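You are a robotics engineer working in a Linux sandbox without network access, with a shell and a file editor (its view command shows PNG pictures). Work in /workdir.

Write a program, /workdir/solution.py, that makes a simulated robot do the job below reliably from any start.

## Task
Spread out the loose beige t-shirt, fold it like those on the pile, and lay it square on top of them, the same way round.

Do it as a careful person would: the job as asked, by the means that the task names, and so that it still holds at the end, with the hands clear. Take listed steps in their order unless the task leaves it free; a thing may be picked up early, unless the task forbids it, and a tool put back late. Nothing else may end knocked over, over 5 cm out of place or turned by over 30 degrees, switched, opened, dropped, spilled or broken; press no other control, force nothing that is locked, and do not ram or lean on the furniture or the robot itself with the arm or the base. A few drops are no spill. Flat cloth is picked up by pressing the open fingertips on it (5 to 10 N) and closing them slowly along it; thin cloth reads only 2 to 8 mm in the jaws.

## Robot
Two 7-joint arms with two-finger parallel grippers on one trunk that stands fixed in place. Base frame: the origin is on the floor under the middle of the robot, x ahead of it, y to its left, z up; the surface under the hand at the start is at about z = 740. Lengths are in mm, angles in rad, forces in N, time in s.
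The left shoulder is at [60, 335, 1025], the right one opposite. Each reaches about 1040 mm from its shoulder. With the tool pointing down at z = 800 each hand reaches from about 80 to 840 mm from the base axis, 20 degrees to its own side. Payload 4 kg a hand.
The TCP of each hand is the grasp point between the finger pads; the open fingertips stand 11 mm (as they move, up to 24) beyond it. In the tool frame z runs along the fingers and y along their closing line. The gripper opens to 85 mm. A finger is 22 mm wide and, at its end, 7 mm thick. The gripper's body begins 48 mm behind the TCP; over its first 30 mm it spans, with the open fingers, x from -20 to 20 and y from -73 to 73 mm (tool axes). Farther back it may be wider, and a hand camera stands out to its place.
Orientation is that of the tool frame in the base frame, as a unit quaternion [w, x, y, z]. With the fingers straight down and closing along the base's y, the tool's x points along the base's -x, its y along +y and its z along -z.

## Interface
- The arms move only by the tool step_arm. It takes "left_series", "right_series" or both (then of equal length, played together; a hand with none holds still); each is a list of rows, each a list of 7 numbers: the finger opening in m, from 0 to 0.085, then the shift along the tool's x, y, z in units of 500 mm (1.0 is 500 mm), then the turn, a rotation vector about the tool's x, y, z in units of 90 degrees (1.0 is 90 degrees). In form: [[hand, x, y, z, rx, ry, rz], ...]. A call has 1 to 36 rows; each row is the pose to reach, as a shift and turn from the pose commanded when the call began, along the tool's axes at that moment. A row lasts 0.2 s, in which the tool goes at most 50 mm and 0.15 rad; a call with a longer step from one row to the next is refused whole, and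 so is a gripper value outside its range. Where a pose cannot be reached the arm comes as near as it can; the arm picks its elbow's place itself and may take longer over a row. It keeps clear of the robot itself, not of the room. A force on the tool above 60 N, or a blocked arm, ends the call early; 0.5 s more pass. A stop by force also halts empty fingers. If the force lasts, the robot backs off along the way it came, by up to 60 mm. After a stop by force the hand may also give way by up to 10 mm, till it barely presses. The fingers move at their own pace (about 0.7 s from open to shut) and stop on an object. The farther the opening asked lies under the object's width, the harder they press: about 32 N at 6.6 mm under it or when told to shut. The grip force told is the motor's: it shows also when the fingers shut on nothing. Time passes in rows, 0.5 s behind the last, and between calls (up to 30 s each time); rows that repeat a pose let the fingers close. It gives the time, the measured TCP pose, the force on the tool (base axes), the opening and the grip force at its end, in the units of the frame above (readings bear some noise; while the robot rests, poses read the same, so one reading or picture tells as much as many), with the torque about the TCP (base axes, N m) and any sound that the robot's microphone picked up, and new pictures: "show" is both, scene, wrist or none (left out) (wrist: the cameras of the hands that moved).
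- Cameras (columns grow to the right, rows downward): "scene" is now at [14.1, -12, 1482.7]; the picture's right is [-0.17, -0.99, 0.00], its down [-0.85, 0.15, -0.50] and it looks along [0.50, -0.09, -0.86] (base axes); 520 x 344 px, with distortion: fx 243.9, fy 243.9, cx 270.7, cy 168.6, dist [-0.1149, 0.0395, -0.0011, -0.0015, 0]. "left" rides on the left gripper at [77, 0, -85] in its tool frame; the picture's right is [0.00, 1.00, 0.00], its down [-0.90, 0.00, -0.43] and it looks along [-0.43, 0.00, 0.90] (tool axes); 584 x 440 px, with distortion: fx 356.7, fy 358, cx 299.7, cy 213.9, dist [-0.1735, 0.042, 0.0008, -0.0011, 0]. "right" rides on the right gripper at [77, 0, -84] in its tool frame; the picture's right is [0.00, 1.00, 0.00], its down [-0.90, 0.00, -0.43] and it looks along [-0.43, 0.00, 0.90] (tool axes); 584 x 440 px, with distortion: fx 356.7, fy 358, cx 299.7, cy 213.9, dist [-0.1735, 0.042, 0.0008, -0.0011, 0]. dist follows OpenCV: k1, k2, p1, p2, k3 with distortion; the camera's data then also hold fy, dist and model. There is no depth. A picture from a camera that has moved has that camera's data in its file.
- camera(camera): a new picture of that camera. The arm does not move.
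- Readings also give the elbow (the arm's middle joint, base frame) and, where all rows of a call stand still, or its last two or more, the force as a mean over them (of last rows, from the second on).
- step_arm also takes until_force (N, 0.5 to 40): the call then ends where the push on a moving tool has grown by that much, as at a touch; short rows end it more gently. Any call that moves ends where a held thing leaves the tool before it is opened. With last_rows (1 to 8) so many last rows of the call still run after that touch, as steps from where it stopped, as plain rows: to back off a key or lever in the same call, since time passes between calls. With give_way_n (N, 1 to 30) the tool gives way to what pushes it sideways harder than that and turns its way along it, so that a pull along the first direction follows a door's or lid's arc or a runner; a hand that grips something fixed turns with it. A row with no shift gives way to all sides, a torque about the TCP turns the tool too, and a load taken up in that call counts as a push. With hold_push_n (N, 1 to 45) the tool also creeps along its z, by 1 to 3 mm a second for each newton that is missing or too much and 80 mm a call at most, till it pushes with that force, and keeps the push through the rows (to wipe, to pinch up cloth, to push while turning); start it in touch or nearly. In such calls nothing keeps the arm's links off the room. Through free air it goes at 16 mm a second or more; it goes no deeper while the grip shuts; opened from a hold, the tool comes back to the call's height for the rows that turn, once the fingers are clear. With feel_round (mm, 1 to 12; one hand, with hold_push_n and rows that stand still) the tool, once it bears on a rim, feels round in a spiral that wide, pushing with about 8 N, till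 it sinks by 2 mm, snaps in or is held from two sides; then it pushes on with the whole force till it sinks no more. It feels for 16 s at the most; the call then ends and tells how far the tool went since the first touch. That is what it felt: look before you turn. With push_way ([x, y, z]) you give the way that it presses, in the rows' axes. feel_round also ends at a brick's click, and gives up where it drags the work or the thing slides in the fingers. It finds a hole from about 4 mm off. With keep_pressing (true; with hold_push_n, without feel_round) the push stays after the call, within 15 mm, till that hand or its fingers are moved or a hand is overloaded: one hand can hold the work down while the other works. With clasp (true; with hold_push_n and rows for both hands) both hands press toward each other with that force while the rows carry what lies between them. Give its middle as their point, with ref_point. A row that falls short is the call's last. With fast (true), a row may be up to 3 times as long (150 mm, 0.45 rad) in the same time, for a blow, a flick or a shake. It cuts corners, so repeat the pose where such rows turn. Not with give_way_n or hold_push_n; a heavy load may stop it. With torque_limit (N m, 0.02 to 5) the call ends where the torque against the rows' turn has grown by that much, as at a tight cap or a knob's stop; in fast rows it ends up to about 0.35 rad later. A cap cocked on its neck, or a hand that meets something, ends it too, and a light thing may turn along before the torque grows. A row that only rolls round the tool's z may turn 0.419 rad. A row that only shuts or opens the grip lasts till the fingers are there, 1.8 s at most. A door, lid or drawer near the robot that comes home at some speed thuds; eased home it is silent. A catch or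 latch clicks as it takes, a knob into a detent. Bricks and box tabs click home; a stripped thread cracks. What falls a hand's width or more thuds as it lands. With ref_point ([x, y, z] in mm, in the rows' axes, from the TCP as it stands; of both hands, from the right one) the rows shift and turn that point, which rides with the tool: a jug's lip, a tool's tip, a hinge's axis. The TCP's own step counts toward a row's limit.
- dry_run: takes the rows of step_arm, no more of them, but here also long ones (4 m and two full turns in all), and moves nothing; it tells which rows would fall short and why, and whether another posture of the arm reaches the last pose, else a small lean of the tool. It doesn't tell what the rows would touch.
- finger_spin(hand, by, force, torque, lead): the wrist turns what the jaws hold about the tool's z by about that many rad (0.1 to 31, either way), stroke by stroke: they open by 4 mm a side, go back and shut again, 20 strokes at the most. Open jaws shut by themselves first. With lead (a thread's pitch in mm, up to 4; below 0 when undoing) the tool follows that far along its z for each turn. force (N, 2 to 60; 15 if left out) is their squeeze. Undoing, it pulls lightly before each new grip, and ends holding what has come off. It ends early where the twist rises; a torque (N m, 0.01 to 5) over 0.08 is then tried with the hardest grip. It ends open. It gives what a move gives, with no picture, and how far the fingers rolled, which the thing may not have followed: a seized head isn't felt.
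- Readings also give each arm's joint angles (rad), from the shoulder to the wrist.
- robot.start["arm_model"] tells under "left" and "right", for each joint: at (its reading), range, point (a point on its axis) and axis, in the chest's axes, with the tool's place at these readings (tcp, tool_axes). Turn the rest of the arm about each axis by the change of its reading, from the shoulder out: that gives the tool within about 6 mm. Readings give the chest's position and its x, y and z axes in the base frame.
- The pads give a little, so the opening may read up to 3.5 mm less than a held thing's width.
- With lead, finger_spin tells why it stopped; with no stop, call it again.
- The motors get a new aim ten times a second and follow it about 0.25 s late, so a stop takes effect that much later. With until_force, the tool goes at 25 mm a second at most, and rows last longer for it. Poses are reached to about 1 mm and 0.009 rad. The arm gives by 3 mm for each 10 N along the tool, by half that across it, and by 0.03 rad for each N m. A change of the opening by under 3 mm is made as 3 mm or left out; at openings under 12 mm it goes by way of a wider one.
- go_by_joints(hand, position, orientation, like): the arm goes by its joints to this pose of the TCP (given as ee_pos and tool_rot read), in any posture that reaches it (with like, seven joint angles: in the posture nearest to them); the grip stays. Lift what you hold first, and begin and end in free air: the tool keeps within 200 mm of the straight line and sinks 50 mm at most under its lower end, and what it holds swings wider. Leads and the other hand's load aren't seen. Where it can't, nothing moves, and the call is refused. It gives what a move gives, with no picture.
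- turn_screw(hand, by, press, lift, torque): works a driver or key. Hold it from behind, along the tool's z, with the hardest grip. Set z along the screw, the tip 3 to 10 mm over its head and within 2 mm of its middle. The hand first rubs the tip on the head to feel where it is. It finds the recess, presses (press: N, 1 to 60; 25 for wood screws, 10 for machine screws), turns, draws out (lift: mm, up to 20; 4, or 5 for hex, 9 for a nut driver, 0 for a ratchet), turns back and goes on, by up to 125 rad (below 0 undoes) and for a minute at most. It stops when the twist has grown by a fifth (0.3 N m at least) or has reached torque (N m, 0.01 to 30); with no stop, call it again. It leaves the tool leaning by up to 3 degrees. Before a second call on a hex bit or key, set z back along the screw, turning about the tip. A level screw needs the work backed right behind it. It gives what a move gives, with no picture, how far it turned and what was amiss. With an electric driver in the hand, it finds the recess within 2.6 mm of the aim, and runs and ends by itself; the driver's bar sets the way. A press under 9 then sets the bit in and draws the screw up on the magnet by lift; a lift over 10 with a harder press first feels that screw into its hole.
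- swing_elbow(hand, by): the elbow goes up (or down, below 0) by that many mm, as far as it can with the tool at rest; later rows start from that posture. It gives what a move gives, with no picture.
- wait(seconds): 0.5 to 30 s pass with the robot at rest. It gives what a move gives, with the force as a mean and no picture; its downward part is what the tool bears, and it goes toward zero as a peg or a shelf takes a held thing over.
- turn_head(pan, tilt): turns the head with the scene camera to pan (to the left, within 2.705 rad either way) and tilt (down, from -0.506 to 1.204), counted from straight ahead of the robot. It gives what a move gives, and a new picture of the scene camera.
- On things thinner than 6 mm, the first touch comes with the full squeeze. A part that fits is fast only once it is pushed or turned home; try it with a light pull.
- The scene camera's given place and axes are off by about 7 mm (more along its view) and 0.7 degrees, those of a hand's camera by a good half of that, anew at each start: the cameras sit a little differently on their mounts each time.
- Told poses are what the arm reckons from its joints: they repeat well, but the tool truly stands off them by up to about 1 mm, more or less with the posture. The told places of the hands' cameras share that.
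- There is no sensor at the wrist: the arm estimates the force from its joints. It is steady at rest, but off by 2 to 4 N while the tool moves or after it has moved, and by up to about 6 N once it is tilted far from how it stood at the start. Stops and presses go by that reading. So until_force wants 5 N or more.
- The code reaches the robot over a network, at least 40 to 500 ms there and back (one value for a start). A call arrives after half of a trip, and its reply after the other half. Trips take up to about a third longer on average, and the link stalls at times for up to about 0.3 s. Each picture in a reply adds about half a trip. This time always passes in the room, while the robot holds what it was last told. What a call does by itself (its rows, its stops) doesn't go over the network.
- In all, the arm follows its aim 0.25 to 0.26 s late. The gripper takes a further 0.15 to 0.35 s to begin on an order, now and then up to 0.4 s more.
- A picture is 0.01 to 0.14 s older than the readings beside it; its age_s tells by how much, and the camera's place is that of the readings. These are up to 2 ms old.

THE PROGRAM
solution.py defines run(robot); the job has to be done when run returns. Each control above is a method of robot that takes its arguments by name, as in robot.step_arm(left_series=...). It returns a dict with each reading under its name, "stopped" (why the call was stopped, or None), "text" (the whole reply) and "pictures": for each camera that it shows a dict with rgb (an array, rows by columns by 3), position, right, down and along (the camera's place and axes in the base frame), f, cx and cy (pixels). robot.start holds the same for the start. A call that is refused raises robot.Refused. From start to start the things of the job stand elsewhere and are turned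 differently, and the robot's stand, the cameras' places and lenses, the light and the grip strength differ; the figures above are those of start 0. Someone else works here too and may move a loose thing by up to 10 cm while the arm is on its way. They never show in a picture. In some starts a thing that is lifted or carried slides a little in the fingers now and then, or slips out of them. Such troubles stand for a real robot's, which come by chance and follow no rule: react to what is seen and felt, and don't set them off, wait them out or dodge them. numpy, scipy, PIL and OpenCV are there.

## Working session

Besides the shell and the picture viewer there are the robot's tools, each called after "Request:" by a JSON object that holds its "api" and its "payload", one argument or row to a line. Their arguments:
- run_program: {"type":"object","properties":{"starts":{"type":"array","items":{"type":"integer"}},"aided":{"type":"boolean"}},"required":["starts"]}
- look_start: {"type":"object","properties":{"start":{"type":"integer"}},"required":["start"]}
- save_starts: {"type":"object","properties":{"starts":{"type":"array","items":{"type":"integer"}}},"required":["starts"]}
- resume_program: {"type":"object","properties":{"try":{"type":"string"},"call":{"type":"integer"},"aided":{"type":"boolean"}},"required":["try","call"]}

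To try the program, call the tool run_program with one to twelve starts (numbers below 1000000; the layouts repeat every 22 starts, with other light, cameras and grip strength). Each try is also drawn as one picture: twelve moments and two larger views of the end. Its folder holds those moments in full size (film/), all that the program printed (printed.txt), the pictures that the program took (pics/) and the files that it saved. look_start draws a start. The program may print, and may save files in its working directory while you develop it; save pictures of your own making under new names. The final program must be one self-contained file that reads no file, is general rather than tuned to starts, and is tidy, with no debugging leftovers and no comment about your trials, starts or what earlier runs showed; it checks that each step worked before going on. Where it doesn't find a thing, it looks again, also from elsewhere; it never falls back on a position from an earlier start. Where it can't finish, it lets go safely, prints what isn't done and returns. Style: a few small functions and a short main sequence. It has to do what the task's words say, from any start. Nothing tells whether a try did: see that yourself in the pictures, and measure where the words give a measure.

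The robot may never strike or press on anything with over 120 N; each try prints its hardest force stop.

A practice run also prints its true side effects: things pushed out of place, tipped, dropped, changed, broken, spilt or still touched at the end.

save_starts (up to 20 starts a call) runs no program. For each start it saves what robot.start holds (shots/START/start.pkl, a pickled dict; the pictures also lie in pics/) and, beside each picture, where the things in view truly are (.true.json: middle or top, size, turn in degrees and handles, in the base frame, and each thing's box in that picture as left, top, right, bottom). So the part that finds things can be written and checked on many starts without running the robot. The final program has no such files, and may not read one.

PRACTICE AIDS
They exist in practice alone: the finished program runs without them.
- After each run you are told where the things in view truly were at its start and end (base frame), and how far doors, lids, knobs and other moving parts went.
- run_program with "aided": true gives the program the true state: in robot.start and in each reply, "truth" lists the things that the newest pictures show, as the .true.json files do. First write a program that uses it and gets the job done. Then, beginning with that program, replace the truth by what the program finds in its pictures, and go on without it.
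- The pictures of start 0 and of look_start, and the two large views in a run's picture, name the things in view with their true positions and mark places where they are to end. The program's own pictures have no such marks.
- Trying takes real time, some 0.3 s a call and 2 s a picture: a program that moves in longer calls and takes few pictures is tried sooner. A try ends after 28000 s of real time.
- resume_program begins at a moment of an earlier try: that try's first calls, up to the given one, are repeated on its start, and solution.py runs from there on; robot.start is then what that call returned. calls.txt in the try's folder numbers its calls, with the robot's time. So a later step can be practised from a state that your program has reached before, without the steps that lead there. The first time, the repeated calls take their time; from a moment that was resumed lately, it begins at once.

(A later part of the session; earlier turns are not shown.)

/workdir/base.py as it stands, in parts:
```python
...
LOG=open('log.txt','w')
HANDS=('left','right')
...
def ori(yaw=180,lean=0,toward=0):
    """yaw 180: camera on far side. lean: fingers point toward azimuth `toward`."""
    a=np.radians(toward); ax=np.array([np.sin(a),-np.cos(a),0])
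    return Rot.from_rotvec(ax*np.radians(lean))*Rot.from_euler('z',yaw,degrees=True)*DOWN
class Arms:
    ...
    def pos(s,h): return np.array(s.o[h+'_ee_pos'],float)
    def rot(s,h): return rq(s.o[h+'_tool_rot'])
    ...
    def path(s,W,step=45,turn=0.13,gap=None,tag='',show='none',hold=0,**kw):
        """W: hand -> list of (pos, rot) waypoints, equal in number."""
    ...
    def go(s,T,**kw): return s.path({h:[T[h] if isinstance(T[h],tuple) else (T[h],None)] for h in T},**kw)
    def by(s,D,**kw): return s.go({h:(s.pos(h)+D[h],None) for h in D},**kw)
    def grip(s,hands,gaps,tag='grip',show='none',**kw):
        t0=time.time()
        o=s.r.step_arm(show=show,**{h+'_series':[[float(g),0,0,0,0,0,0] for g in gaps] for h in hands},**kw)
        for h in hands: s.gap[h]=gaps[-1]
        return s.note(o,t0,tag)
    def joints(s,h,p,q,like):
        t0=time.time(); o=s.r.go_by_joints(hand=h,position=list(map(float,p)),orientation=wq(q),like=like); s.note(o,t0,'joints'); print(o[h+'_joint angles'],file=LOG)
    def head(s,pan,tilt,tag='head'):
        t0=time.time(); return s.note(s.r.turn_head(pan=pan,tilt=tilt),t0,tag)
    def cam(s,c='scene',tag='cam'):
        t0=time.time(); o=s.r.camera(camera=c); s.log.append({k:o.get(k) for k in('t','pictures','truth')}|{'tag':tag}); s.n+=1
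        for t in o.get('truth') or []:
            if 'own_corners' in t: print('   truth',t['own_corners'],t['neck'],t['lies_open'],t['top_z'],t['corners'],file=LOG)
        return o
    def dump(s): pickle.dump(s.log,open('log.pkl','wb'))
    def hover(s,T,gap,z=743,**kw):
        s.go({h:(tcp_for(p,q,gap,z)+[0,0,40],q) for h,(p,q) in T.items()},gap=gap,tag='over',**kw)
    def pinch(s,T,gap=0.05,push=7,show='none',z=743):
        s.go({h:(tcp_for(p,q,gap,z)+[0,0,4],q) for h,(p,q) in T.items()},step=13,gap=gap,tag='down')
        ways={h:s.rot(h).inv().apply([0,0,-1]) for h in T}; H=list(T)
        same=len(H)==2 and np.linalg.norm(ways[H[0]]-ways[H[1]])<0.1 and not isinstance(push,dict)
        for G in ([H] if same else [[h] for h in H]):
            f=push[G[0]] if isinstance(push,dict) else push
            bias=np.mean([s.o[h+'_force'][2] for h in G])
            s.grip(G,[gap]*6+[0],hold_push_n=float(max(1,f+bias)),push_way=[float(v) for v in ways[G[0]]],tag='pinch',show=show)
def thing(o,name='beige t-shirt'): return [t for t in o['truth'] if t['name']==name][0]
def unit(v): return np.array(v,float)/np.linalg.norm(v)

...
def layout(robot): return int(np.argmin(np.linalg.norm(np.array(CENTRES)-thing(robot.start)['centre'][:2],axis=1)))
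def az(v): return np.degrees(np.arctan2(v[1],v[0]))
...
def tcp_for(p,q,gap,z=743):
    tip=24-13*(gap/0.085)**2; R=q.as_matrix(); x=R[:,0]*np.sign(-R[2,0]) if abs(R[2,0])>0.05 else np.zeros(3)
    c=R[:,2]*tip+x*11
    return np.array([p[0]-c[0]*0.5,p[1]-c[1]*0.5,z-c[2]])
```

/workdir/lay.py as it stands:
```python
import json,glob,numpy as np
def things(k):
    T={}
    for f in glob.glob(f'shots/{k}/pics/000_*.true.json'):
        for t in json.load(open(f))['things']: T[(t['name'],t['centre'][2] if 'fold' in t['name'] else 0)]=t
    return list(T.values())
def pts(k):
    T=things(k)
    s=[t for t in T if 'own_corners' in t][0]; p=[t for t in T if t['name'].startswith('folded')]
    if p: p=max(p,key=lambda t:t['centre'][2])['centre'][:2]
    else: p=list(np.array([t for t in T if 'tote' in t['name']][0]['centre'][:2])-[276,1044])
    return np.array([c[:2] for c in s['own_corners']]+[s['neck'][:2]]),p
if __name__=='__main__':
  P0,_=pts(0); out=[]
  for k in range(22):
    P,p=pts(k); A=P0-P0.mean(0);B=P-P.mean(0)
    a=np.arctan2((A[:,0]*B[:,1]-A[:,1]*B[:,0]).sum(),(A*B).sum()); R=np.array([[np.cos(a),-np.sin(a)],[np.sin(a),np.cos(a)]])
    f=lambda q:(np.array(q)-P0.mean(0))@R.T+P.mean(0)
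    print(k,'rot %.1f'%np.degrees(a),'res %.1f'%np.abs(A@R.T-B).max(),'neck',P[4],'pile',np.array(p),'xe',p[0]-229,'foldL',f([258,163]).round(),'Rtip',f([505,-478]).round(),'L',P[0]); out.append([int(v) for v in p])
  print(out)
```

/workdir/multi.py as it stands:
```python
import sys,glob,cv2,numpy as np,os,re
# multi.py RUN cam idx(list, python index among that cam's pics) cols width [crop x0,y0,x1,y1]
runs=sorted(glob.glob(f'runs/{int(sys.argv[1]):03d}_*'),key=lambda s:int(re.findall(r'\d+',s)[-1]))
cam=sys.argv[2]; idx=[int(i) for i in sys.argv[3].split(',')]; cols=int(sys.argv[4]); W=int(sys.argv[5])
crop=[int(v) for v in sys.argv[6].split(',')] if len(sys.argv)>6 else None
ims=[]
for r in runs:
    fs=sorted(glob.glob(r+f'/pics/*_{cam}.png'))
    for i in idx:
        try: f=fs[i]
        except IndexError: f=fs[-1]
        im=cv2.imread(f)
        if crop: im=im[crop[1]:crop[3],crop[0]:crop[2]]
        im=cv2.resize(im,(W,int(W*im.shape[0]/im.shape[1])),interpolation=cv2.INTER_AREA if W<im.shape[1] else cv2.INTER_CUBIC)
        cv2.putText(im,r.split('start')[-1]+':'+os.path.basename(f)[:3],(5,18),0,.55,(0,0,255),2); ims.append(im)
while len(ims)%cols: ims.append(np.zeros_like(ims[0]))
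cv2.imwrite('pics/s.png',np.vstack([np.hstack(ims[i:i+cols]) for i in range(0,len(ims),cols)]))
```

```bash
cd /workdir && sed -i "s/    else: p=list(np.array(\[t for t in T if 'tote'.*/    else: p=([list(np.array(t['centre'][:2])-[276,1044]) for t in T if 'tote' in t['name']]+[[0,0]])[0]/" lay.py && python lay.py
```

```text
0 rot 0.0 res 0.0 neck [656. -93.] pile [ 469. -594.] xe 240.0 foldL [258. 163.] Rtip [ 505. -478.] L [486. 284.]
1 rot 2.5 res 0.9 neck [643.  45.] pile [ 419. -444.] xe 190.0 foldL [234. 283.] Rtip [ 509. -347.] L [456. 414.]
2 rot 6.8 res 0.4 neck [658.  11.] pile [ 419. -494.] xe 190.0 foldL [233. 218.] Rtip [ 554. -389.] L [445. 365.]
3 rot -0.2 res 0.5 neck [691. -23.] pile [ 469. -494.] xe 240.0 foldL [294. 234.] Rtip [ 539. -408.] L [522. 354.]
4 rot 1.1 res 0.7 neck [701. -38.] pile [ 419. -494.] xe 190.0 foldL [299. 210.] Rtip [ 557. -426.] L [524. 335.]
5 rot 1.6 res 0.4 neck [612.  13.] pile [0 0] xe -229 foldL [207. 257.] Rtip [ 472. -376.] L [431. 385.]
6 rot 0.9 res 0.5 neck [655.   2.] pile [ 419. -494.] xe 190.0 foldL [253. 251.] Rtip [ 510. -386.] L [479. 376.]
7 rot -4.8 res 0.4 neck [670.  -5.] pile [ 419. -494.] xe 190.0 foldL [295. 283.] Rtip [ 488. -376.] L [532. 385.]
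8 rot -2.4 res 0.7 neck [626. -42.] pile [ 419. -494.] xe 190.0 foldL [239. 231.] Rtip [ 459. -420.] L [472. 342.]
9 rot 0.3 res 0.4 neck [650. 114.] pile [ 419. -394.] xe 190.0 foldL [251. 368.] Rtip [ 502. -272.] L [478. 490.]
10 rot -9.1 res 0.7 neck [644. -24.] pile [ 419. -494.] xe 190.0 foldL [291. 291.] Rtip [ 434. -381.] L [535. 375.]
11 rot -0.3 res 0.4 neck [ 655. -145.] pile [ 469. -594.] xe 240.0 foldL [258. 113.] Rtip [ 502. -529.] L [487. 233.]
12 rot -0.8 res 0.8 neck [663. -29.] pile [ 419. -494.] xe 190.0 foldL [269. 232.] Rtip [ 507. -412.] L [498. 350.]
13 rot 2.9 res 0.5 neck [699. -63.] pile [ 419. -544.] xe 190.0 foldL [289. 172.] Rtip [ 567. -455.] L [510. 305.]
14 rot 4.0 res 0.8 neck [667. -72.] pile [ 419. -544.] xe 190.0 foldL [252. 155.] Rtip [ 543. -467.] L [471. 292.]
15 rot 13.3 res 0.9 neck [674. 134.] pile [ 419. -394.] xe 190.0 foldL [228. 291.] Rtip [ 616. -276.] L [422. 461.]
16 rot 1.1 res 0.8 neck [621. -20.] pile [ 419. -494.] xe 190.0 foldL [218. 227.] Rtip [ 478. -409.] L [444. 353.]
17 rot 0.3 res 0.4 neck [689. -16.] pile [0 0] xe -229 foldL [290. 238.] Rtip [ 541. -402.] L [517. 360.]
18 rot -1.1 res 0.5 neck [ 678. -142.] pile [ 469. -594.] xe 240.0 foldL [285. 121.] Rtip [ 519. -524.] L [515. 238.]
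19 rot 1.3 res 0.3 neck [635.  23.] pile [ 419. -494.] xe 190.0 foldL [232. 270.] Rtip [ 493. -365.] L [457. 396.]
20 rot 4.0 res 0.8 neck [682. -70.] pile [ 419. -544.] xe 190.0 foldL [267. 157.] Rtip [ 559. -465.] L [486. 293.]
21 rot -4.0 res 0.7 neck [633. -29.] pile [ 419. -494.] xe 190.0 foldL [254. 254.] Rtip [ 455. -403.] L [490. 359.]
[[469, -594], [419, -444], [419, -494], [469, -494], [419, -494], [0, 0], [419, -494], [419, -494], [419, -494], [419, -394], [419, -494], [469, -594], [419, -494], [419, -544], [419, -544], [419, -394], [419, -494], [0, 0], [469, -594], [419, -494], [419, -544], [419, -494]]
```

```bash
cd /workdir && cat e3.py; cat runs/006_start1/solution.py | sed -n '/^def run/,$p'; for k in 0 1 2; do grep -h -A1 pinch runs/006_start$k/log.txt | cut -c1-200; done; for k in 0 1 2 3 4 5 6 7 8 9 10 11; do grep -h pinch runs/008_start$k/log.txt | cut -c1-140 | tail -1; done
```

```text
def run(robot):
    a=Arms(robot)
    try:
        t=thing(robot.start); k=layout(robot)
        V=[('along',40,6,28,0,3),('along',60,6,38,0,3),('along',85,6,50,0,3),('along',40,10,28,0,3),('along',60,6,15,0,3),('perp',40,6,28,0,3),
           ('perp',60,6,15,0,3),('perp',70,6,0,0,3),('along',50,7,33,30,3),('along',50,7,33,55,3),('along',50,7,33,0,1),('along',50,7,33,0,0)][k]
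        print('VARIANT',V); mode,gap,push,ins,lean,n=V; gap/=1000
        a.joints('right',[450,-300,950],ori(180),[0,0.6,0,1.4,0,1.1,0])
        L,R=np.array(t['own_corners'])[:2,:2]; e=unit(L-R); nn=np.array([e[1],-e[0]]); yaw=180+az(nn)
        p=R+e*ins-nn*18 if mode=='along' else R+e*18-nn*ins
        q=ori(yaw,lean,yaw-180) if mode=='along' else ori(yaw-90)
        P=tcp_for(p,q,gap); H=R+e*260-nn*30
        a.go({'right':(P+[0,0,30],q),'left':([*H,800],ori(0,15,-90))},gap=gap,tag='over')
        a.by({'left':[0,0,-45]},step=10,until_force=12,tag='lpress')
        a.grip(['left'],[gap]*3,hold_push_n=25,keep_pressing=True)
        a.go({'right':P+[0,0,4]},step=13,hold=2,tag='down'); bias=a.o['right_force'][2]
        way=[float(v) for v in a.rot('right').inv().apply([0,0,-1])]
        kw=dict(hold_push_n=float(max(1,push+bias)),push_way=way)
        a.grip(['right'],[gap]*6,tag='press',**kw)
        if n: a.grip(['right'],list(np.linspace(gap,0,n+1)[1:]),tag='pinch',**kw)
        else:
            t0=time.time(); a.note(robot.step_arm(right_series=[[float(g),0.0004*(i%2),0,0,0,0,0] for i,g in enumerate(list(np.linspace(gap,0,9)[1:])+[0,0,0])],**kw),t0,'pinch2'); a.gap['right']=0
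        a.by({'right':[*(e*10),45]},step=20,hold=2,tag='lift',show='wrist')
        for i in range(7):
            o=a.by({'right':[*(-e*(14 if i<2 else 8)),0]},step=10,hold=2,tag='pull')
            if o['stopped'] or o['right_finger_gap']<0.3: break
    finally: a.dump()
def run(robot):
    a=Arms(robot)
    try:
        t=thing(robot.start); k={467:0,452:1,466:2}[int(t['centre'][0])]
        gap,push=[(0.025,5),(0.04,3),(0.03,6)][k]
        a.joints('left',[450,300,950],ori(180),[0,0.6,0,1.4,0,1.1,0])
        a.joints('right',[450,-300,950],ori(180),[0,0.6,0,1.4,0,1.1,0])
        a.head(0,1.0)
        L,R=np.array(t['own_corners'])[:2,:2]; e=unit(L-R); n=np.array([e[1],-e[0]]); yaw=180+np.degrees(np.arctan2(n[1],n[0]))
        ins=gap*500+8
        a.pinch({'left':(L-e*ins-n*16,ori(yaw)),'right':(R+e*ins-n*16,ori(yaw))},gap=gap,push=push,show='wrist')
        w=(np.linalg.norm(L-R)-2*ins-gap*500)/2
        c=(a.pos('left')+a.pos('right'))/2; yc=[20,150,100][k]; xe=[240,190,190][k]
        def both(x,y,z,yw,lean):
            d=np.array([-np.sin(np.radians(yw)),np.cos(np.radians(yw)),0])*w
            return {'left':(np.array([x,y,z])+d,ori(180+yw,lean,yw)),'right':(np.array([x,y,z])-d,ori(180+yw,lean,yw))}
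        def follow(L,**kw):
            B=[both(*l) for l in L]; return a.path({h:[b[h] for b in B] for h in HANDS},**kw)
        follow([(c[0]-10,c[1],830,yaw-180,0),(520,(c[1]+yc)/2,1100,(yaw-180)/2,25)],show='both',tag='lift')
        follow([(400,yc,1400,0,65),(xe+[0,-40,0][k],yc,[1470,1420,1470][k],0,80)],show='both',tag='hang')
        if k==2: follow([(xe+50,yc,1370,0,70),(xe+350,yc,1000,0,50),(xe+680,yc,800,0,35),(xe+680,yc,770,0,35)],show='both',tag='lay')
        else: follow([(xe+30,yc,1370,0,70),(xe+350,yc,1070,0,50),(xe+680,yc,770,0,35)],show='both',tag='lay')
        a.cam()
    finally: a.dump()
[7] pinch t=34.0 real=66 l:[486, 246, 769] F[1.0, -0.2, 0.6] g5.2 r:[681, -132, 766] F[-2.0, 1.0, 1.2] g3.7 stopped in row 7 (right hand): t
[7] pinch t=32.4 real=113 l:[428, 390, 769] F[2.4, -0.5, 3.9] g4.4 r:[671, 3, 767] F[-1.2, 2.7, 7.0] g5.5 
[7] pinch t=34.0 real=63 l:[453, 323, 769] F[0.8, -2.1, 7.2] g6.8 r:[689, -26, 766] F[-2.7, 5.0, 8.7] g2.8 
[11] pinch t=37.6 real=68 l:[492, 376, 768] F[2.5, -6.2, 10.5] g6.8 r:[688, -6, 767] F[-0.7, -1.8, 8.4] g2.4 
[7] pinch t=31.2 real=48 l:[524, 298, 768] F[0.9, -0.2, 3.1] g4.3 r:[729, -78, 766] F[-3.8, 4.4, 7.2] g3.2 
[7] pinch t=34.1 real=123 l:[403, 362, 769] F[1.9, -2.5, 3.8] g4.0 r:[639, -29, 766] F[-0.9, 4.6, 5.5] g4.8 
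[7] pinch t=32.8 real=68 l:[483, 333, 769] F[2.0, -1.5, 4.4] g8.1 r:[681, -39, 766] F[-2.8, 7.1, 7.4] g3.6 
[11] pinch t=42.2 real=59 l:[506, 408, 768] F[3.4, -6.1, 11.4] g4.8 r:[670, 13, 767] F[-3.0, 3.1, 9.7] g3.3 
[7] pinch t=30.2 real=53 l:[469, 305, 768] F[-1.0, -2.6, 2.4] g4.3 r:[652, -87, 767] F[-0.2, 3.5, 7.5] g2.4 
[7] pinch t=29.1 real=10 l:[449, 468, 768] F[-0.6, -2.5, 3.5] g4.9 r:[676, 68, 769] F[0.9, 0.5, -0.5] g50.5  right hand out of reach, approa
[7] pinch t=29.2 real=66 l:[531, 332, 769] F[-0.2, -0.3, 6.6] g6.8 r:[662, -69, 767] F[-0.5, 3.8, 8.4] g3.6 
[11] pinch t=44.5 real=103 l:[457, 256, 767] F[2.5, -4.4, 9.0] g6.3 r:[652, -128, 767] F[0.7, 1.6, 8.3] g2.4 grep: runs/006_start0/log.txt: No such file or directory
grep: runs/006_start1/log.txt: No such file or directory
grep: runs/006_start2/log.txt: No such file or directory
```

```bash
cd /workdir && cat >> base.py <<'E'

PILES=[[469, -594], [419, -444], [419, -494], [469, -494], [419, -494], [419, -494], [419, -494], [419, -494], [419, -494], [419, -394], [419, -494], [469, -594], [419, -494], [419, -544], [419, -544], [419, -394], [419, -494], [419, -494], [469, -594], [419, -494], [419, -544], [419, -494]]
P0=np.array([[486,284],[712,-157],[431,-213],[531,272],[656,-93]],float)-[656,-93]
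def rot2(a): a=np.radians(a); return np.array([[np.cos(a),-np.sin(a)],[np.sin(a),np.cos(a)]])
def frame(t,idx=(0,1,2,3,4)):
    P=np.array([c[:2] for c in t['own_corners']]+[t['neck'][:2]])[list(idx)]; Q=P0[list(idx)]
    A=Q-Q.mean(0);B=P-P.mean(0)
    a=np.degrees(np.arctan2((A[:,0]*B[:,1]-A[:,1]*B[:,0]).sum(),(A*B).sum()))
    return P.mean(0)-rot2(a)@Q.mean(0),a
def way(a,h): return [float(v) for v in a.rot(h).inv().apply([0,0,-1])]
def light(a,h,p,q,gap,push,pre=2,z=746,steps=3):
    a.go({h:(tcp_for(p,q,gap,z)+[0,0,4],q)},step=13,gap=gap,tag='down',hold=2)
    a.grip([h],[gap]*pre+list(np.linspace(gap,0,steps+1)[1:]),hold_push_n=float(max(1,push+a.o[h+'_force'][2])),push_way=way(a,h),tag='light')
def ready(a):
    a.joints('left',[450,330,1000],ori(180),[0,0.6,0,1.4,0,1.1,0])
    a.joints('right',[450,-330,1000],ori(180),[0,0.6,0,1.4,0,1.1,0])
def park(a,hands=HANDS,**kw):
    a.path({h:[(a.pos(h)+[0,0,70],None),(np.array([560,480*(1 if h=='left' else -1),1120]),ori(180))] for h in hands},tag='away',**kw)
E
cat > e6.py <<'E'
def run(robot):
    a=Arms(robot)
    try:
        t=thing(robot.start); k=layout(robot); pile=PILES[k]; xe=pile[0]-229; yc=pile[1]+490
        gap,push,pre=[(.024,3,2),(.030,3,2),(.036,3,2),(.024,5,5),(.030,5,5),(.036,5,5)][k%6]; perp=k//6
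        print('VARIANT',gap,push,pre,perp,file=LOG)
        ready(a); a.head(0,1.0)
        o,th=frame(t); F=lambda p,o,th:o+rot2(th)@np.array(p,float)
        pts={'left':(-54,200),'right':(-45,-140)}; q=ori(180,35,0); goal=np.array([xe+643,yc])
        T={h:(F(pts[h],o,th),q) for h in HANDS}
        a.hover(T,0.04); a.go({h:tcp_for(p,q,.04,745)+[0,0,4] for h,(p,q) in T.items()},step=13,tag='down',hold=2)
        kw=dict(hold_push_n=float(6+np.mean([a.o[h+'_force'][2] for h in HANDS])),push_way=way(a,'left'))
        a.grip(HANDS,[.04]*4,tag='press',**kw)
        a.by({h:[*(F(pts[h],goal,0)-T[h][0]),0] for h in HANDS},step=20,tag='drag',**kw)
        park(a); t=thing(a.cam()); o,th=frame(t); print('frame',o-goal,th,file=LOG)
        # sleeve
        q=ori(90+th-15); p=F((-219,-144),o,th)
        a.hover({'right':(p,q)},gap,z=752); light(a,'right',p,q,gap,push,pre,z=752)
        a.go({'right':([*F((-205,-200),o,th),850],None)},step=30,tag='up',show='scene')
        a.path({'right':[([*F((-170,-280),o,th),850],ori(90+th+5,20,90)),([*F((-132,-352),o,th),772],ori(90+th+25,40,90))]},step=30,tag='flip')
        a.grip(['right'],[.03]); park(a,['right']); t=thing(a.cam())
        # hem
        L,R=np.array(t['own_corners'])[:2,:2]; e=unit(L-R); n=np.array([e[1],-e[0]]); yaw=az(n); ins=gap*500+10
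        TL=(L-e*16-n*ins,ori(90+yaw)) if perp else (L-e*ins-n*16,ori(180+yaw,20,yaw))
        TR=(R+e*30-n*18,ori(180+yaw,42,yaw))
        a.hover({'left':TL,'right':TR},gap); a.pinch({'right':TR}); light(a,'left',*TL,gap,push,pre)
        S={h:a.pos(h) for h in HANDS}; E={'left':np.array([*F((-655,226),o,th),780]),'right':np.array([*F((-655,-212),o,th),780])}
        H={'left':170,'right':230}
        def wp(s,z,lean,turn):
            return {h:(S[h]+(E[h]-S[h])*s+[0,0,H[h]*z],ori((90 if perp and h=='left' else 180)+yaw+(th-yaw)*turn,lean[h=='right'],yaw+(th-yaw)*turn)) for h in HANDS}
        a.go(wp(.15,.4,(10,30),.15),step=35,tag='peel',show='both')
        B=[wp(.4,1,(0,10),.4),wp(.7,.9,(-15,-15),.7),wp(1,0,(-30,-30),1)]
        a.path({h:[b[h] for b in B] for h in HANDS},step=40,tag='unfold')
        a.grip(HANDS,[.04])
        a.path({h:[(a.pos(h)+[0,0,80],None),(np.array([450,400*(1 if h=='left' else -1),1050]),ori(180))] for h in HANDS},tag='away')
        park(a); a.cam()
    finally: a.dump()
E
cat base.py e6.py > solution.py
```

```text
(no output)
```

Request:
{"api": "run_program", "payload": {
  "starts": [0,1,2,3,4,5,6,7,8,9,10,11],
  "aided": true
}}

```text
start 0: the program ran to its end; ended at 89 s after 28 calls; force stops 0; side effects: none; picture: runs/010_start0/film.png
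truly, at the start (base frame, mm): beige t-shirt middle [467.0, -50.0, 745.0], its own corners (two of the hem, then the upper outer ends) [[486.0, 284.0, 748.0], [712.0, -157.0, 742.0], [431.0, -213.0, 752.0], [531.0, 272.0, 741.0]], the middle of its top edge [656.0, -93.0, 742.0], 54% lying open; folded beige t-shirt middle [469.0, -594.0, 769.0], turned -89.0 degrees; folded beige t-shirt middle [486.0, -589.0, 749.0], turned -91.0 degrees; blue laundry tote middle [745.0, 450.0, 782.0], turned 0.0 degrees
truly, at the end (base frame, mm): beige t-shirt middle [496.0, -95.0, 736.0], its own corners (two of the hem, then the upper outer ends) [[210.0, 100.0, 629.0], [225.0, -346.0, 643.0], [562.0, -225.0, 749.0], [666.0, 260.0, 742.0]], the middle of its top edge [804.0, -98.0, 742.0], 81% lying open; folded beige t-shirt middle [469.0, -594.0, 769.0], turned -89.0 degrees; folded beige t-shirt middle [486.0, -589.0, 749.0], turned -91.0 degrees; blue laundry tote middle [745.0, 450.0, 782.0], turned 0.0 degrees

start 1: the program ran to its end; ended at 84 s after 28 calls; force stops 0; side effects: crew tee is still touched; picture: runs/010_start1/film.png
truly, at the start (base frame, mm): beige t-shirt middle [452.0, 79.0, 745.0], its own corners (two of the hem, then the upper outer ends) [[456.0, 414.0, 748.0], [702.0, -18.0, 742.0], [423.0, -85.0, 752.0], [502.0, 403.0, 741.0]], the middle of its top edge [643.0, 45.0, 742.0], 54% lying open; blue laundry tote middle [695.0, 600.0, 782.0], turned 0.0 degrees; folded beige t-shirt middle [419.0, -444.0, 769.0], turned -89.0 degrees; folded beige t-shirt middle [436.0, -439.0, 749.0], turned -91.0 degrees
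truly, at the end (base frame, mm): beige t-shirt middle [450.0, 37.0, 744.0], its own corners (two of the hem, then the upper outer ends) [[178.0, 276.0, 753.0], [167.0, -171.0, 745.0], [570.0, -269.0, 758.0], [632.0, 391.0, 741.0]], the middle of its top edge [756.0, 30.0, 742.0], 93% lying open; folded beige t-shirt middle [419.0, -444.0, 769.0], turned -89.0 degrees; folded beige t-shirt middle [436.0, -439.0, 749.0], turned -91.0 degrees; blue laundry tote middle [695.0, 600.0, 782.0], turned 0.0 degrees

start 2: the program ran to its end; ended at 97 s after 28 calls; force stops 0; side effects: crew tee is still touched; picture: runs/010_start2/film.png
truly, at the start (base frame, mm): beige t-shirt middle [466.0, 31.0, 745.0], its own corners (two of the hem, then the upper outer ends) [[445.0, 365.0, 748.0], [722.0, -46.0, 742.0], [449.0, -135.0, 752.0], [491.0, 358.0, 741.0]], the middle of its top edge [658.0, 11.0, 742.0], 54% lying open; folded beige t-shirt middle [419.0, -494.0, 769.0], turned -89.0 degrees
truly, at the end (base frame, mm): beige t-shirt middle [445.0, -8.0, 744.0], its own corners (two of the hem, then the upper outer ends) [[174.0, 230.0, 750.0], [164.0, -223.0, 745.0], [582.0, -319.0, 755.0], [622.0, 348.0, 741.0]], the middle of its top edge [753.0, -10.0, 742.0], 93% lying open; folded beige t-shirt middle [419.0, -494.0, 769.0], turned -89.0 degrees; blue laundry tote middle [695.0, 550.0, 782.0], turned 0.0 degrees; folded beige t-shirt middle [436.0, -489.0, 749.0], turned -91.0 degrees

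start 3: the program ran to its end; ended at 80 s after 28 calls; force stops 0; side effects: none; picture: runs/010_start3/film.png
truly, at the start (base frame, mm): beige t-shirt middle [502.0, 20.0, 745.0], its own corners (two of the hem, then the upper outer ends) [[522.0, 354.0, 748.0], [747.0, -88.0, 742.0], [465.0, -143.0, 752.0], [567.0, 342.0, 741.0]], the middle of its top edge [691.0, -23.0, 742.0], 54% lying open; folded beige t-shirt middle [469.0, -494.0, 769.0], turned -89.0 degrees; folded beige t-shirt middle [486.0, -489.0, 749.0], turned -91.0 degrees
truly, at the end (base frame, mm): beige t-shirt middle [535.0, -38.0, 744.0], its own corners (two of the hem, then the upper outer ends) [[539.0, 56.0, 747.0], [205.0, -246.0, 685.0], [622.0, -332.0, 755.0], [726.0, 312.0, 741.0]], the middle of its top edge [826.0, -58.0, 742.0], 81% lying open; folded beige t-shirt middle [469.0, -494.0, 769.0], turned -89.0 degrees; folded beige t-shirt middle [486.0, -489.0, 749.0], turned -91.0 degrees; blue laundry tote middle [745.0, 550.0, 782.0], turned 0.0 degrees

start 4: the program ran to its end; ended at 91 s after 28 calls; force stops 0; side effects: crew tee is still touched; picture: runs/010_start4/film.png
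truly, at the start (base frame, mm): beige t-shirt middle [511.0, 1.0, 745.0], its own corners (two of the hem, then the upper outer ends) [[524.0, 335.0, 748.0], [759.0, -102.0, 742.0], [478.0, -163.0, 752.0], [570.0, 324.0, 741.0]], the middle of its top edge [701.0, -38.0, 742.0], 54% lying open; folded beige t-shirt middle [419.0, -494.0, 769.0], turned -89.0 degrees; folded beige t-shirt middle [436.0, -489.0, 749.0], turned -91.0 degrees
truly, at the end (base frame, mm): beige t-shirt middle [439.0, -17.0, 744.0], its own corners (two of the hem, then the upper outer ends) [[176.0, 212.0, 743.0], [152.0, -247.0, 748.0], [579.0, -325.0, 767.0], [612.0, 342.0, 741.0]], the middle of its top edge [748.0, -14.0, 742.0], 92% lying open; folded beige t-shirt middle [419.0, -494.0, 769.0], turned -89.0 degrees; blue laundry tote middle [695.0, 550.0, 782.0], turned 0.0 degrees; folded beige t-shirt middle [436.0, -489.0, 749.0], turned -91.0 degrees

start 5: the program ran to its end; ended at 86 s after 28 calls; force stops 0; side effects: crew tee is still touched; picture: runs/010_start5/film.png
truly, at the start (base frame, mm): beige t-shirt middle [422.0, 51.0, 745.0], its own corners (two of the hem, then the upper outer ends) [[431.0, 385.0, 748.0], [670.0, -50.0, 742.0], [390.0, -114.0, 752.0], [477.0, 374.0, 741.0]], the middle of its top edge [612.0, 13.0, 742.0], 54% lying open
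truly, at the end (base frame, mm): beige t-shirt middle [333.0, 5.0, 748.0], its own corners (two of the hem, then the upper outer ends) [[160.0, 211.0, 758.0], [164.0, -231.0, 757.0], [605.0, -211.0, 763.0], [161.0, 211.0, 748.0]], the middle of its top edge [512.0, 116.0, 756.0], 61% lying open; folded beige t-shirt middle [419.0, -494.0, 769.0], turned -89.0 degrees; blue laundry tote middle [695.0, 550.0, 782.0], turned 0.0 degrees; folded beige t-shirt middle [436.0, -489.0, 749.0], turned -91.0 degrees

start 6: the program ran to its end; ended at 79 s after 28 calls; force stops 0; side effects: crew tee is still touched; picture: runs/010_start6/film.png
truly, at the start (base frame, mm): beige t-shirt middle [465.0, 42.0, 745.0], its own corners (two of the hem, then the upper outer ends) [[479.0, 376.0, 748.0], [712.0, -62.0, 742.0], [432.0, -122.0, 752.0], [524.0, 364.0, 741.0]], the middle of its top edge [655.0, 2.0, 742.0], 54% lying open; folded beige t-shirt middle [419.0, -494.0, 769.0], turned -89.0 degrees; folded beige t-shirt middle [436.0, -489.0, 749.0], turned -91.0 degrees
truly, at the end (base frame, mm): beige t-shirt middle [477.0, -26.0, 745.0], its own corners (two of the hem, then the upper outer ends) [[523.0, 3.0, 746.0], [161.0, -214.0, 754.0], [512.0, -166.0, 771.0], [667.0, 322.0, 741.0]], the middle of its top edge [764.0, -49.0, 742.0], 74% lying open; folded beige t-shirt middle [419.0, -494.0, 769.0], turned -89.0 degrees; blue laundry tote middle [695.0, 550.0, 782.0], turned 0.0 degrees; folded beige t-shirt middle [436.0, -489.0, 749.0], turned -91.0 degrees

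start 7: the program ran to its end; ended at 88 s after 28 calls; force stops 0; side effects: crew tee is still touched; picture: runs/010_start7/film.png
truly, at the start (base frame, mm): beige t-shirt middle [485.0, 54.0, 745.0], its own corners (two of the hem, then the upper outer ends) [[532.0, 385.0, 748.0], [721.0, -74.0, 742.0], [436.0, -106.0, 752.0], [576.0, 369.0, 741.0]], the middle of its top edge [670.0, -5.0, 742.0], 54% lying open; folded beige t-shirt middle [419.0, -494.0, 769.0], turned -89.0 degrees; folded beige t-shirt middle [436.0, -489.0, 749.0], turned -91.0 degrees
truly, at the end (base frame, mm): beige t-shirt middle [350.0, 7.0, 749.0], its own corners (two of the hem, then the upper outer ends) [[197.0, 243.0, 757.0], [149.0, -194.0, 747.0], [575.0, -222.0, 765.0], [201.0, 228.0, 749.0]], the middle of its top edge [535.0, 79.0, 754.0], 59% lying open; folded beige t-shirt middle [419.0, -494.0, 769.0], turned -89.0 degrees; blue laundry tote middle [695.0, 550.0, 782.0], turned 0.0 degrees; folded beige t-shirt middle [436.0, -489.0, 749.0], turned -91.0 degrees

start 8: the program ran to its end; ended at 92 s after 28 calls; force stops 0; side effects: crew tee is still touched; picture: runs/010_start8/film.png
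truly, at the start (base frame, mm): beige t-shirt middle [439.0, 9.0, 745.0], its own corners (two of the hem, then the upper outer ends) [[472.0, 342.0, 748.0], [680.0, -109.0, 742.0], [396.0, -152.0, 752.0], [517.0, 327.0, 741.0]], the middle of its top edge [626.0, -42.0, 742.0], 54% lying open; folded beige t-shirt middle [419.0, -494.0, 769.0], turned -89.0 degrees; folded beige t-shirt middle [436.0, -489.0, 749.0], turned -91.0 degrees
truly, at the end (base frame, mm): beige t-shirt middle [350.0, -3.0, 749.0], its own corners (two of the hem, then the upper outer ends) [[195.0, 234.0, 755.0], [165.0, -213.0, 746.0], [595.0, -238.0, 758.0], [206.0, 218.0, 757.0]], the middle of its top edge [526.0, 64.0, 750.0], 58% lying open; folded beige t-shirt middle [419.0, -494.0, 769.0], turned -89.0 degrees; blue laundry tote middle [695.0, 550.0, 782.0], turned 0.0 degrees; folded beige t-shirt middle [436.0, -489.0, 749.0], turned -91.0 degrees

start 9: the program ran to its end; ended at 82 s after 28 calls; force stops 0; side effects: crew tee is still touched; picture: runs/010_start9/film.png
truly, at the start (base frame, mm): beige t-shirt middle [461.0, 156.0, 745.0], its own corners (two of the hem, then the upper outer ends) [[478.0, 490.0, 748.0], [707.0, 50.0, 742.0], [426.0, -7.0, 752.0], [523.0, 478.0, 741.0]], the middle of its top edge [650.0, 114.0, 742.0], 54% lying open; blue laundry tote middle [695.0, 650.0, 782.0], turned 0.0 degrees; folded beige t-shirt middle [419.0, -394.0, 769.0], turned -89.0 degrees; folded beige t-shirt middle [436.0, -389.0, 749.0], turned -91.0 degrees
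truly, at the end (base frame, mm): beige t-shirt middle [451.0, 84.0, 743.0], its own corners (two of the hem, then the upper outer ends) [[189.0, 336.0, 746.0], [163.0, -105.0, 746.0], [573.0, -227.0, 760.0], [642.0, 435.0, 741.0]], the middle of its top edge [757.0, 69.0, 742.0], 92% lying open; folded beige t-shirt middle [419.0, -394.0, 769.0], turned -89.0 degrees; folded beige t-shirt middle [436.0, -389.0, 749.0], turned -91.0 degrees; blue laundry tote middle [695.0, 650.0, 782.0], turned 0.0 degrees

start 10: the program ran to its end; ended at 77 s after 28 calls; force stops 0; side effects: crew tee is still touched; picture: runs/010_start10/film.png
truly, at the start (base frame, mm): beige t-shirt middle [464.0, 48.0, 745.0], its own corners (two of the hem, then the upper outer ends) [[535.0, 375.0, 748.0], [689.0, -97.0, 742.0], [402.0, -107.0, 752.0], [578.0, 355.0, 741.0]], the middle of its top edge [644.0, -24.0, 742.0], 54% lying open; folded beige t-shirt middle [419.0, -494.0, 769.0], turned -89.0 degrees; folded beige t-shirt middle [436.0, -489.0, 749.0], turned -91.0 degrees; blue laundry tote middle [695.0, 550.0, 782.0], turned 0.0 degrees
truly, at the end (base frame, mm): beige t-shirt middle [357.0, -4.0, 748.0], its own corners (two of the hem, then the upper outer ends) [[197.0, 232.0, 751.0], [171.0, -228.0, 751.0], [613.0, -234.0, 769.0], [208.0, 229.0, 761.0]], the middle of its top edge [516.0, 49.0, 754.0], 58% lying open; folded beige t-shirt middle [419.0, -494.0, 769.0], turned -89.0 degrees; blue laundry tote middle [695.0, 550.0, 782.0], turned 0.0 degrees; folded beige t-shirt middle [436.0, -489.0, 749.0], turned -91.0 degrees

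start 11: the program ran to its end; ended at 84 s after 28 calls; force stops 0; side effects: none; picture: runs/010_start11/film.png
truly, at the start (base frame, mm): beige t-shirt middle [466.0, -101.0, 745.0], its own corners (two of the hem, then the upper outer ends) [[487.0, 233.0, 748.0], [711.0, -210.0, 742.0], [429.0, -264.0, 752.0], [532.0, 220.0, 741.0]], the middle of its top edge [655.0, -145.0, 742.0], 54% lying open; folded beige t-shirt middle [469.0, -594.0, 769.0], turned -89.0 degrees; folded beige t-shirt middle [486.0, -589.0, 749.0], turned -91.0 degrees
truly, at the end (base frame, mm): beige t-shirt middle [391.0, -109.0, 737.0], its own corners (two of the hem, then the upper outer ends) [[231.0, 112.0, 616.0], [222.0, -357.0, 623.0], [651.0, -334.0, 764.0], [239.0, 132.0, 734.0]], the middle of its top edge [556.0, 6.0, 742.0], 54% lying open; folded beige t-shirt middle [469.0, -594.0, 769.0], turned -89.0 degrees; folded beige t-shirt middle [486.0, -589.0, 749.0], turned -91.0 degrees; blue laundry tote middle [745.0, 450.0, 782.0], turned 0.0 degrees
```

```bash
cd /workdir; for k in 0 1 2 3 4 5 6 7 8 9 10 11; do echo "== $k $(grep -h VARIANT runs/010_start$k/log.txt) $(grep -h frame runs/010_start$k/log.txt)"; grep -hE "light|stopped|reach|self" runs/010_start$k/log.txt | sed 's/real=[0-9]* //' | cut -c1-190; done; python multi.py 10 scene -1 3 520 90,30,480,260
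```

```text
== 0 VARIANT 0.024 3 2 0 frame [-9.14047884 -0.08224589] -0.17458196860499312
[12] light t=44.0 l:[560, 479, 1116] F[0.2, 1.2, -0.2] g40.0 r:[655, -248, 770] F[0.0, -1.6, 1.9] g0.0 
[14] flip t=48.7 l:[560, 479, 1116] F[0.2, 1.3, -0.1] g40.0 r:[734, -444, 783] F[1.6, -2.3, -1.3] g0.0  right hand out of reach, approached as far as the arm can: row 8 (row 8: joint 4 at it
[22] light t=74.5 l:[703, 244, 771] F[-0.3, 1.0, 3.8] g5.5 r:[899, -145, 766] F[1.2, 0.3, 4.9] g3.7 
== 1 VARIANT 0.03 3 2 0 frame [-8.11695645 -0.02785311] -0.2648987544989859
[12] light t=42.3 l:[559, 479, 1116] F[0.2, -0.6, 1.0] g40.5 r:[606, -97, 771] F[2.1, -0.1, 3.2] g2.0 
[22] light t=71.3 l:[650, 379, 769] F[0.3, -1.6, 3.3] g1.5 r:[863, -5, 766] F[3.4, -2.6, 6.5] g4.8 
== 2 VARIANT 0.036 3 2 0 frame [-7.74811129 -0.35683199] 0.026644972962428848
[12] light t=47.9 l:[558, 479, 1116] F[-0.1, -0.3, 1.2] g40.0 r:[607, -149, 771] F[1.1, 0.6, 5.0] g2.8 
[22] light t=80.9 l:[652, 322, 769] F[1.5, -4.4, 3.2] g4.0 r:[860, -57, 766] F[-2.1, -0.5, 7.0] g4.4 
== 3 VARIANT 0.024 5 5 0 frame [-11.85369819  -1.8367587 ] 0.5910603956495075
[12] light t=42.0 l:[561, 481, 1116] F[0.1, -0.7, 1.4] g40.1 r:[654, -151, 769] F[-0.9, -1.4, 6.2] g5.4 
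[22] light t=68.0 l:[690, 331, 769] F[-0.9, -1.4, 5.6] g6.8 r:[907, -54, 766] F[-3.9, 0.3, 6.2] g4.8 
== 4 VARIANT 0.03 5 5 0 frame [-10.93918545  -4.81519891] 0.23699183346228145
[12] light t=46.0 l:[561, 481, 1118] F[1.6, 0.2, -1.6] g40.5 r:[605, -153, 770] F[0.1, 1.2, 5.1] g2.8 
[22] light t=75.3 l:[647, 321, 770] F[1.6, -3.0, 3.9] g2.0 r:[861, -60, 766] F[-1.5, 1.3, 7.0] g4.1 
== 5 VARIANT 0.036 5 5 0 frame [-14.61681809   3.1256284 ] 1.6543439172391117
[12] light t=43.7 l:[560, 478, 1119] F[0.4, 1.1, 0.4] g40.0 r:[604, -151, 769] F[-1.9, 0.1, 5.6] g2.3 
[22] light t=73.2 l:[634, 323, 770] F[3.3, -1.1, 6.0] g3.6 r:[855, -50, 765] F[-2.5, 1.5, 6.4] g4.8 
== 6 VARIANT 0.024 3 2 1 frame [-9.98036366 -0.73353579] -0.7050930965196657
[12] light t=43.0 l:[560, 481, 1117] F[0.6, 0.0, 0.1] g39.6 r:[602, -146, 770] F[2.3, 0.8, 4.7] g0.0 
[22] light t=65.0 l:[646, 347, 768] F[1.4, -2.0, 2.1] g0.0 r:[847, -47, 767] F[1.0, 2.9, 6.4] g3.9 
== 7 VARIANT 0.03 3 2 1 frame [-9.98174078 -0.92748977] -1.715107847261765
[12] light t=43.4 l:[559, 481, 1116] F[-0.4, -0.8, 0.1] g40.0 r:[600, -142, 771] F[-1.0, 0.3, 3.3] g1.1 
[22] light t=71.7 l:[644, 344, 769] F[0.5, 0.1, 3.7] g2.9 r:[851, -50, 766] F[-2.7, 0.6, 8.4] g3.5 
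== 8 VARIANT 0.036 3 2 1 frame [-8.18173719 -3.05784287] -0.9087942778162144
[12] light t=46.5 l:[559, 480, 1115] F[-0.7, -1.3, 0.6] g40.5 r:[603, -148, 771] F[1.2, 2.4, 3.5] g2.4 
[22] light t=76.8 l:[640, 340, 768] F[-1.4, -1.1, 2.3] g4.9 r:[852, -48, 766] F[-0.2, 2.4, 8.3] g4.1 
== 9 VARIANT 0.024 5 5 1 frame [-6.91362796  0.35852588] -0.7727910336689099
[12] light t=39.6 l:[560, 479, 1116] F[-3.5, -0.7, -0.6] g39.7 r:[606, -44, 770] F[0.1, 0.6, 4.2] g1.9 
[22] light t=67.5 l:[643, 435, 768] F[0.5, -1.5, 4.3] g7.3 r:[862, 44, 766] F[-2.5, 1.6, 5.8] g4.1 
== 10 VARIANT 0.03 5 5 1 frame [-4.10780221 -4.51957139] -1.0738472843462452
[12] light t=40.2 l:[561, 482, 1115] F[-1.6, 0.0, 0.7] g40.5 r:[608, -148, 771] F[1.5, -0.4, 7.1] g3.2 
[22] light t=62.5 l:[651, 342, 768] F[-1.5, 0.2, 5.5] g4.8 r:[855, -51, 768] F[1.7, 1.9, 8.8] g4.1 
== 11 VARIANT 0.036 5 5 1 frame [-10.72175559  -4.73489012] 0.04018264048484581
[12] light t=40.6 l:[558, 478, 1118] F[0.1, -0.8, 0.3] g39.9 r:[654, -252, 771] F[1.5, 0.7, 5.7] g2.1 
[14] flip t=45.2 l:[558, 478, 1118] F[0.6, -0.6, 0.5] g39.9 r:[734, -447, 784] F[0.6, 2.3, 0.0] g2.1  right hand out of reach, approached as far as the arm can: row 8 (row 8: joint 4 at its 
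[22] light t=69.3 l:[684, 233, 768] F[1.1, -0.6, 6.3] g4.5 r:[906, -153, 767] F[-1.1, 4.5, 7.5] g5.2 
```

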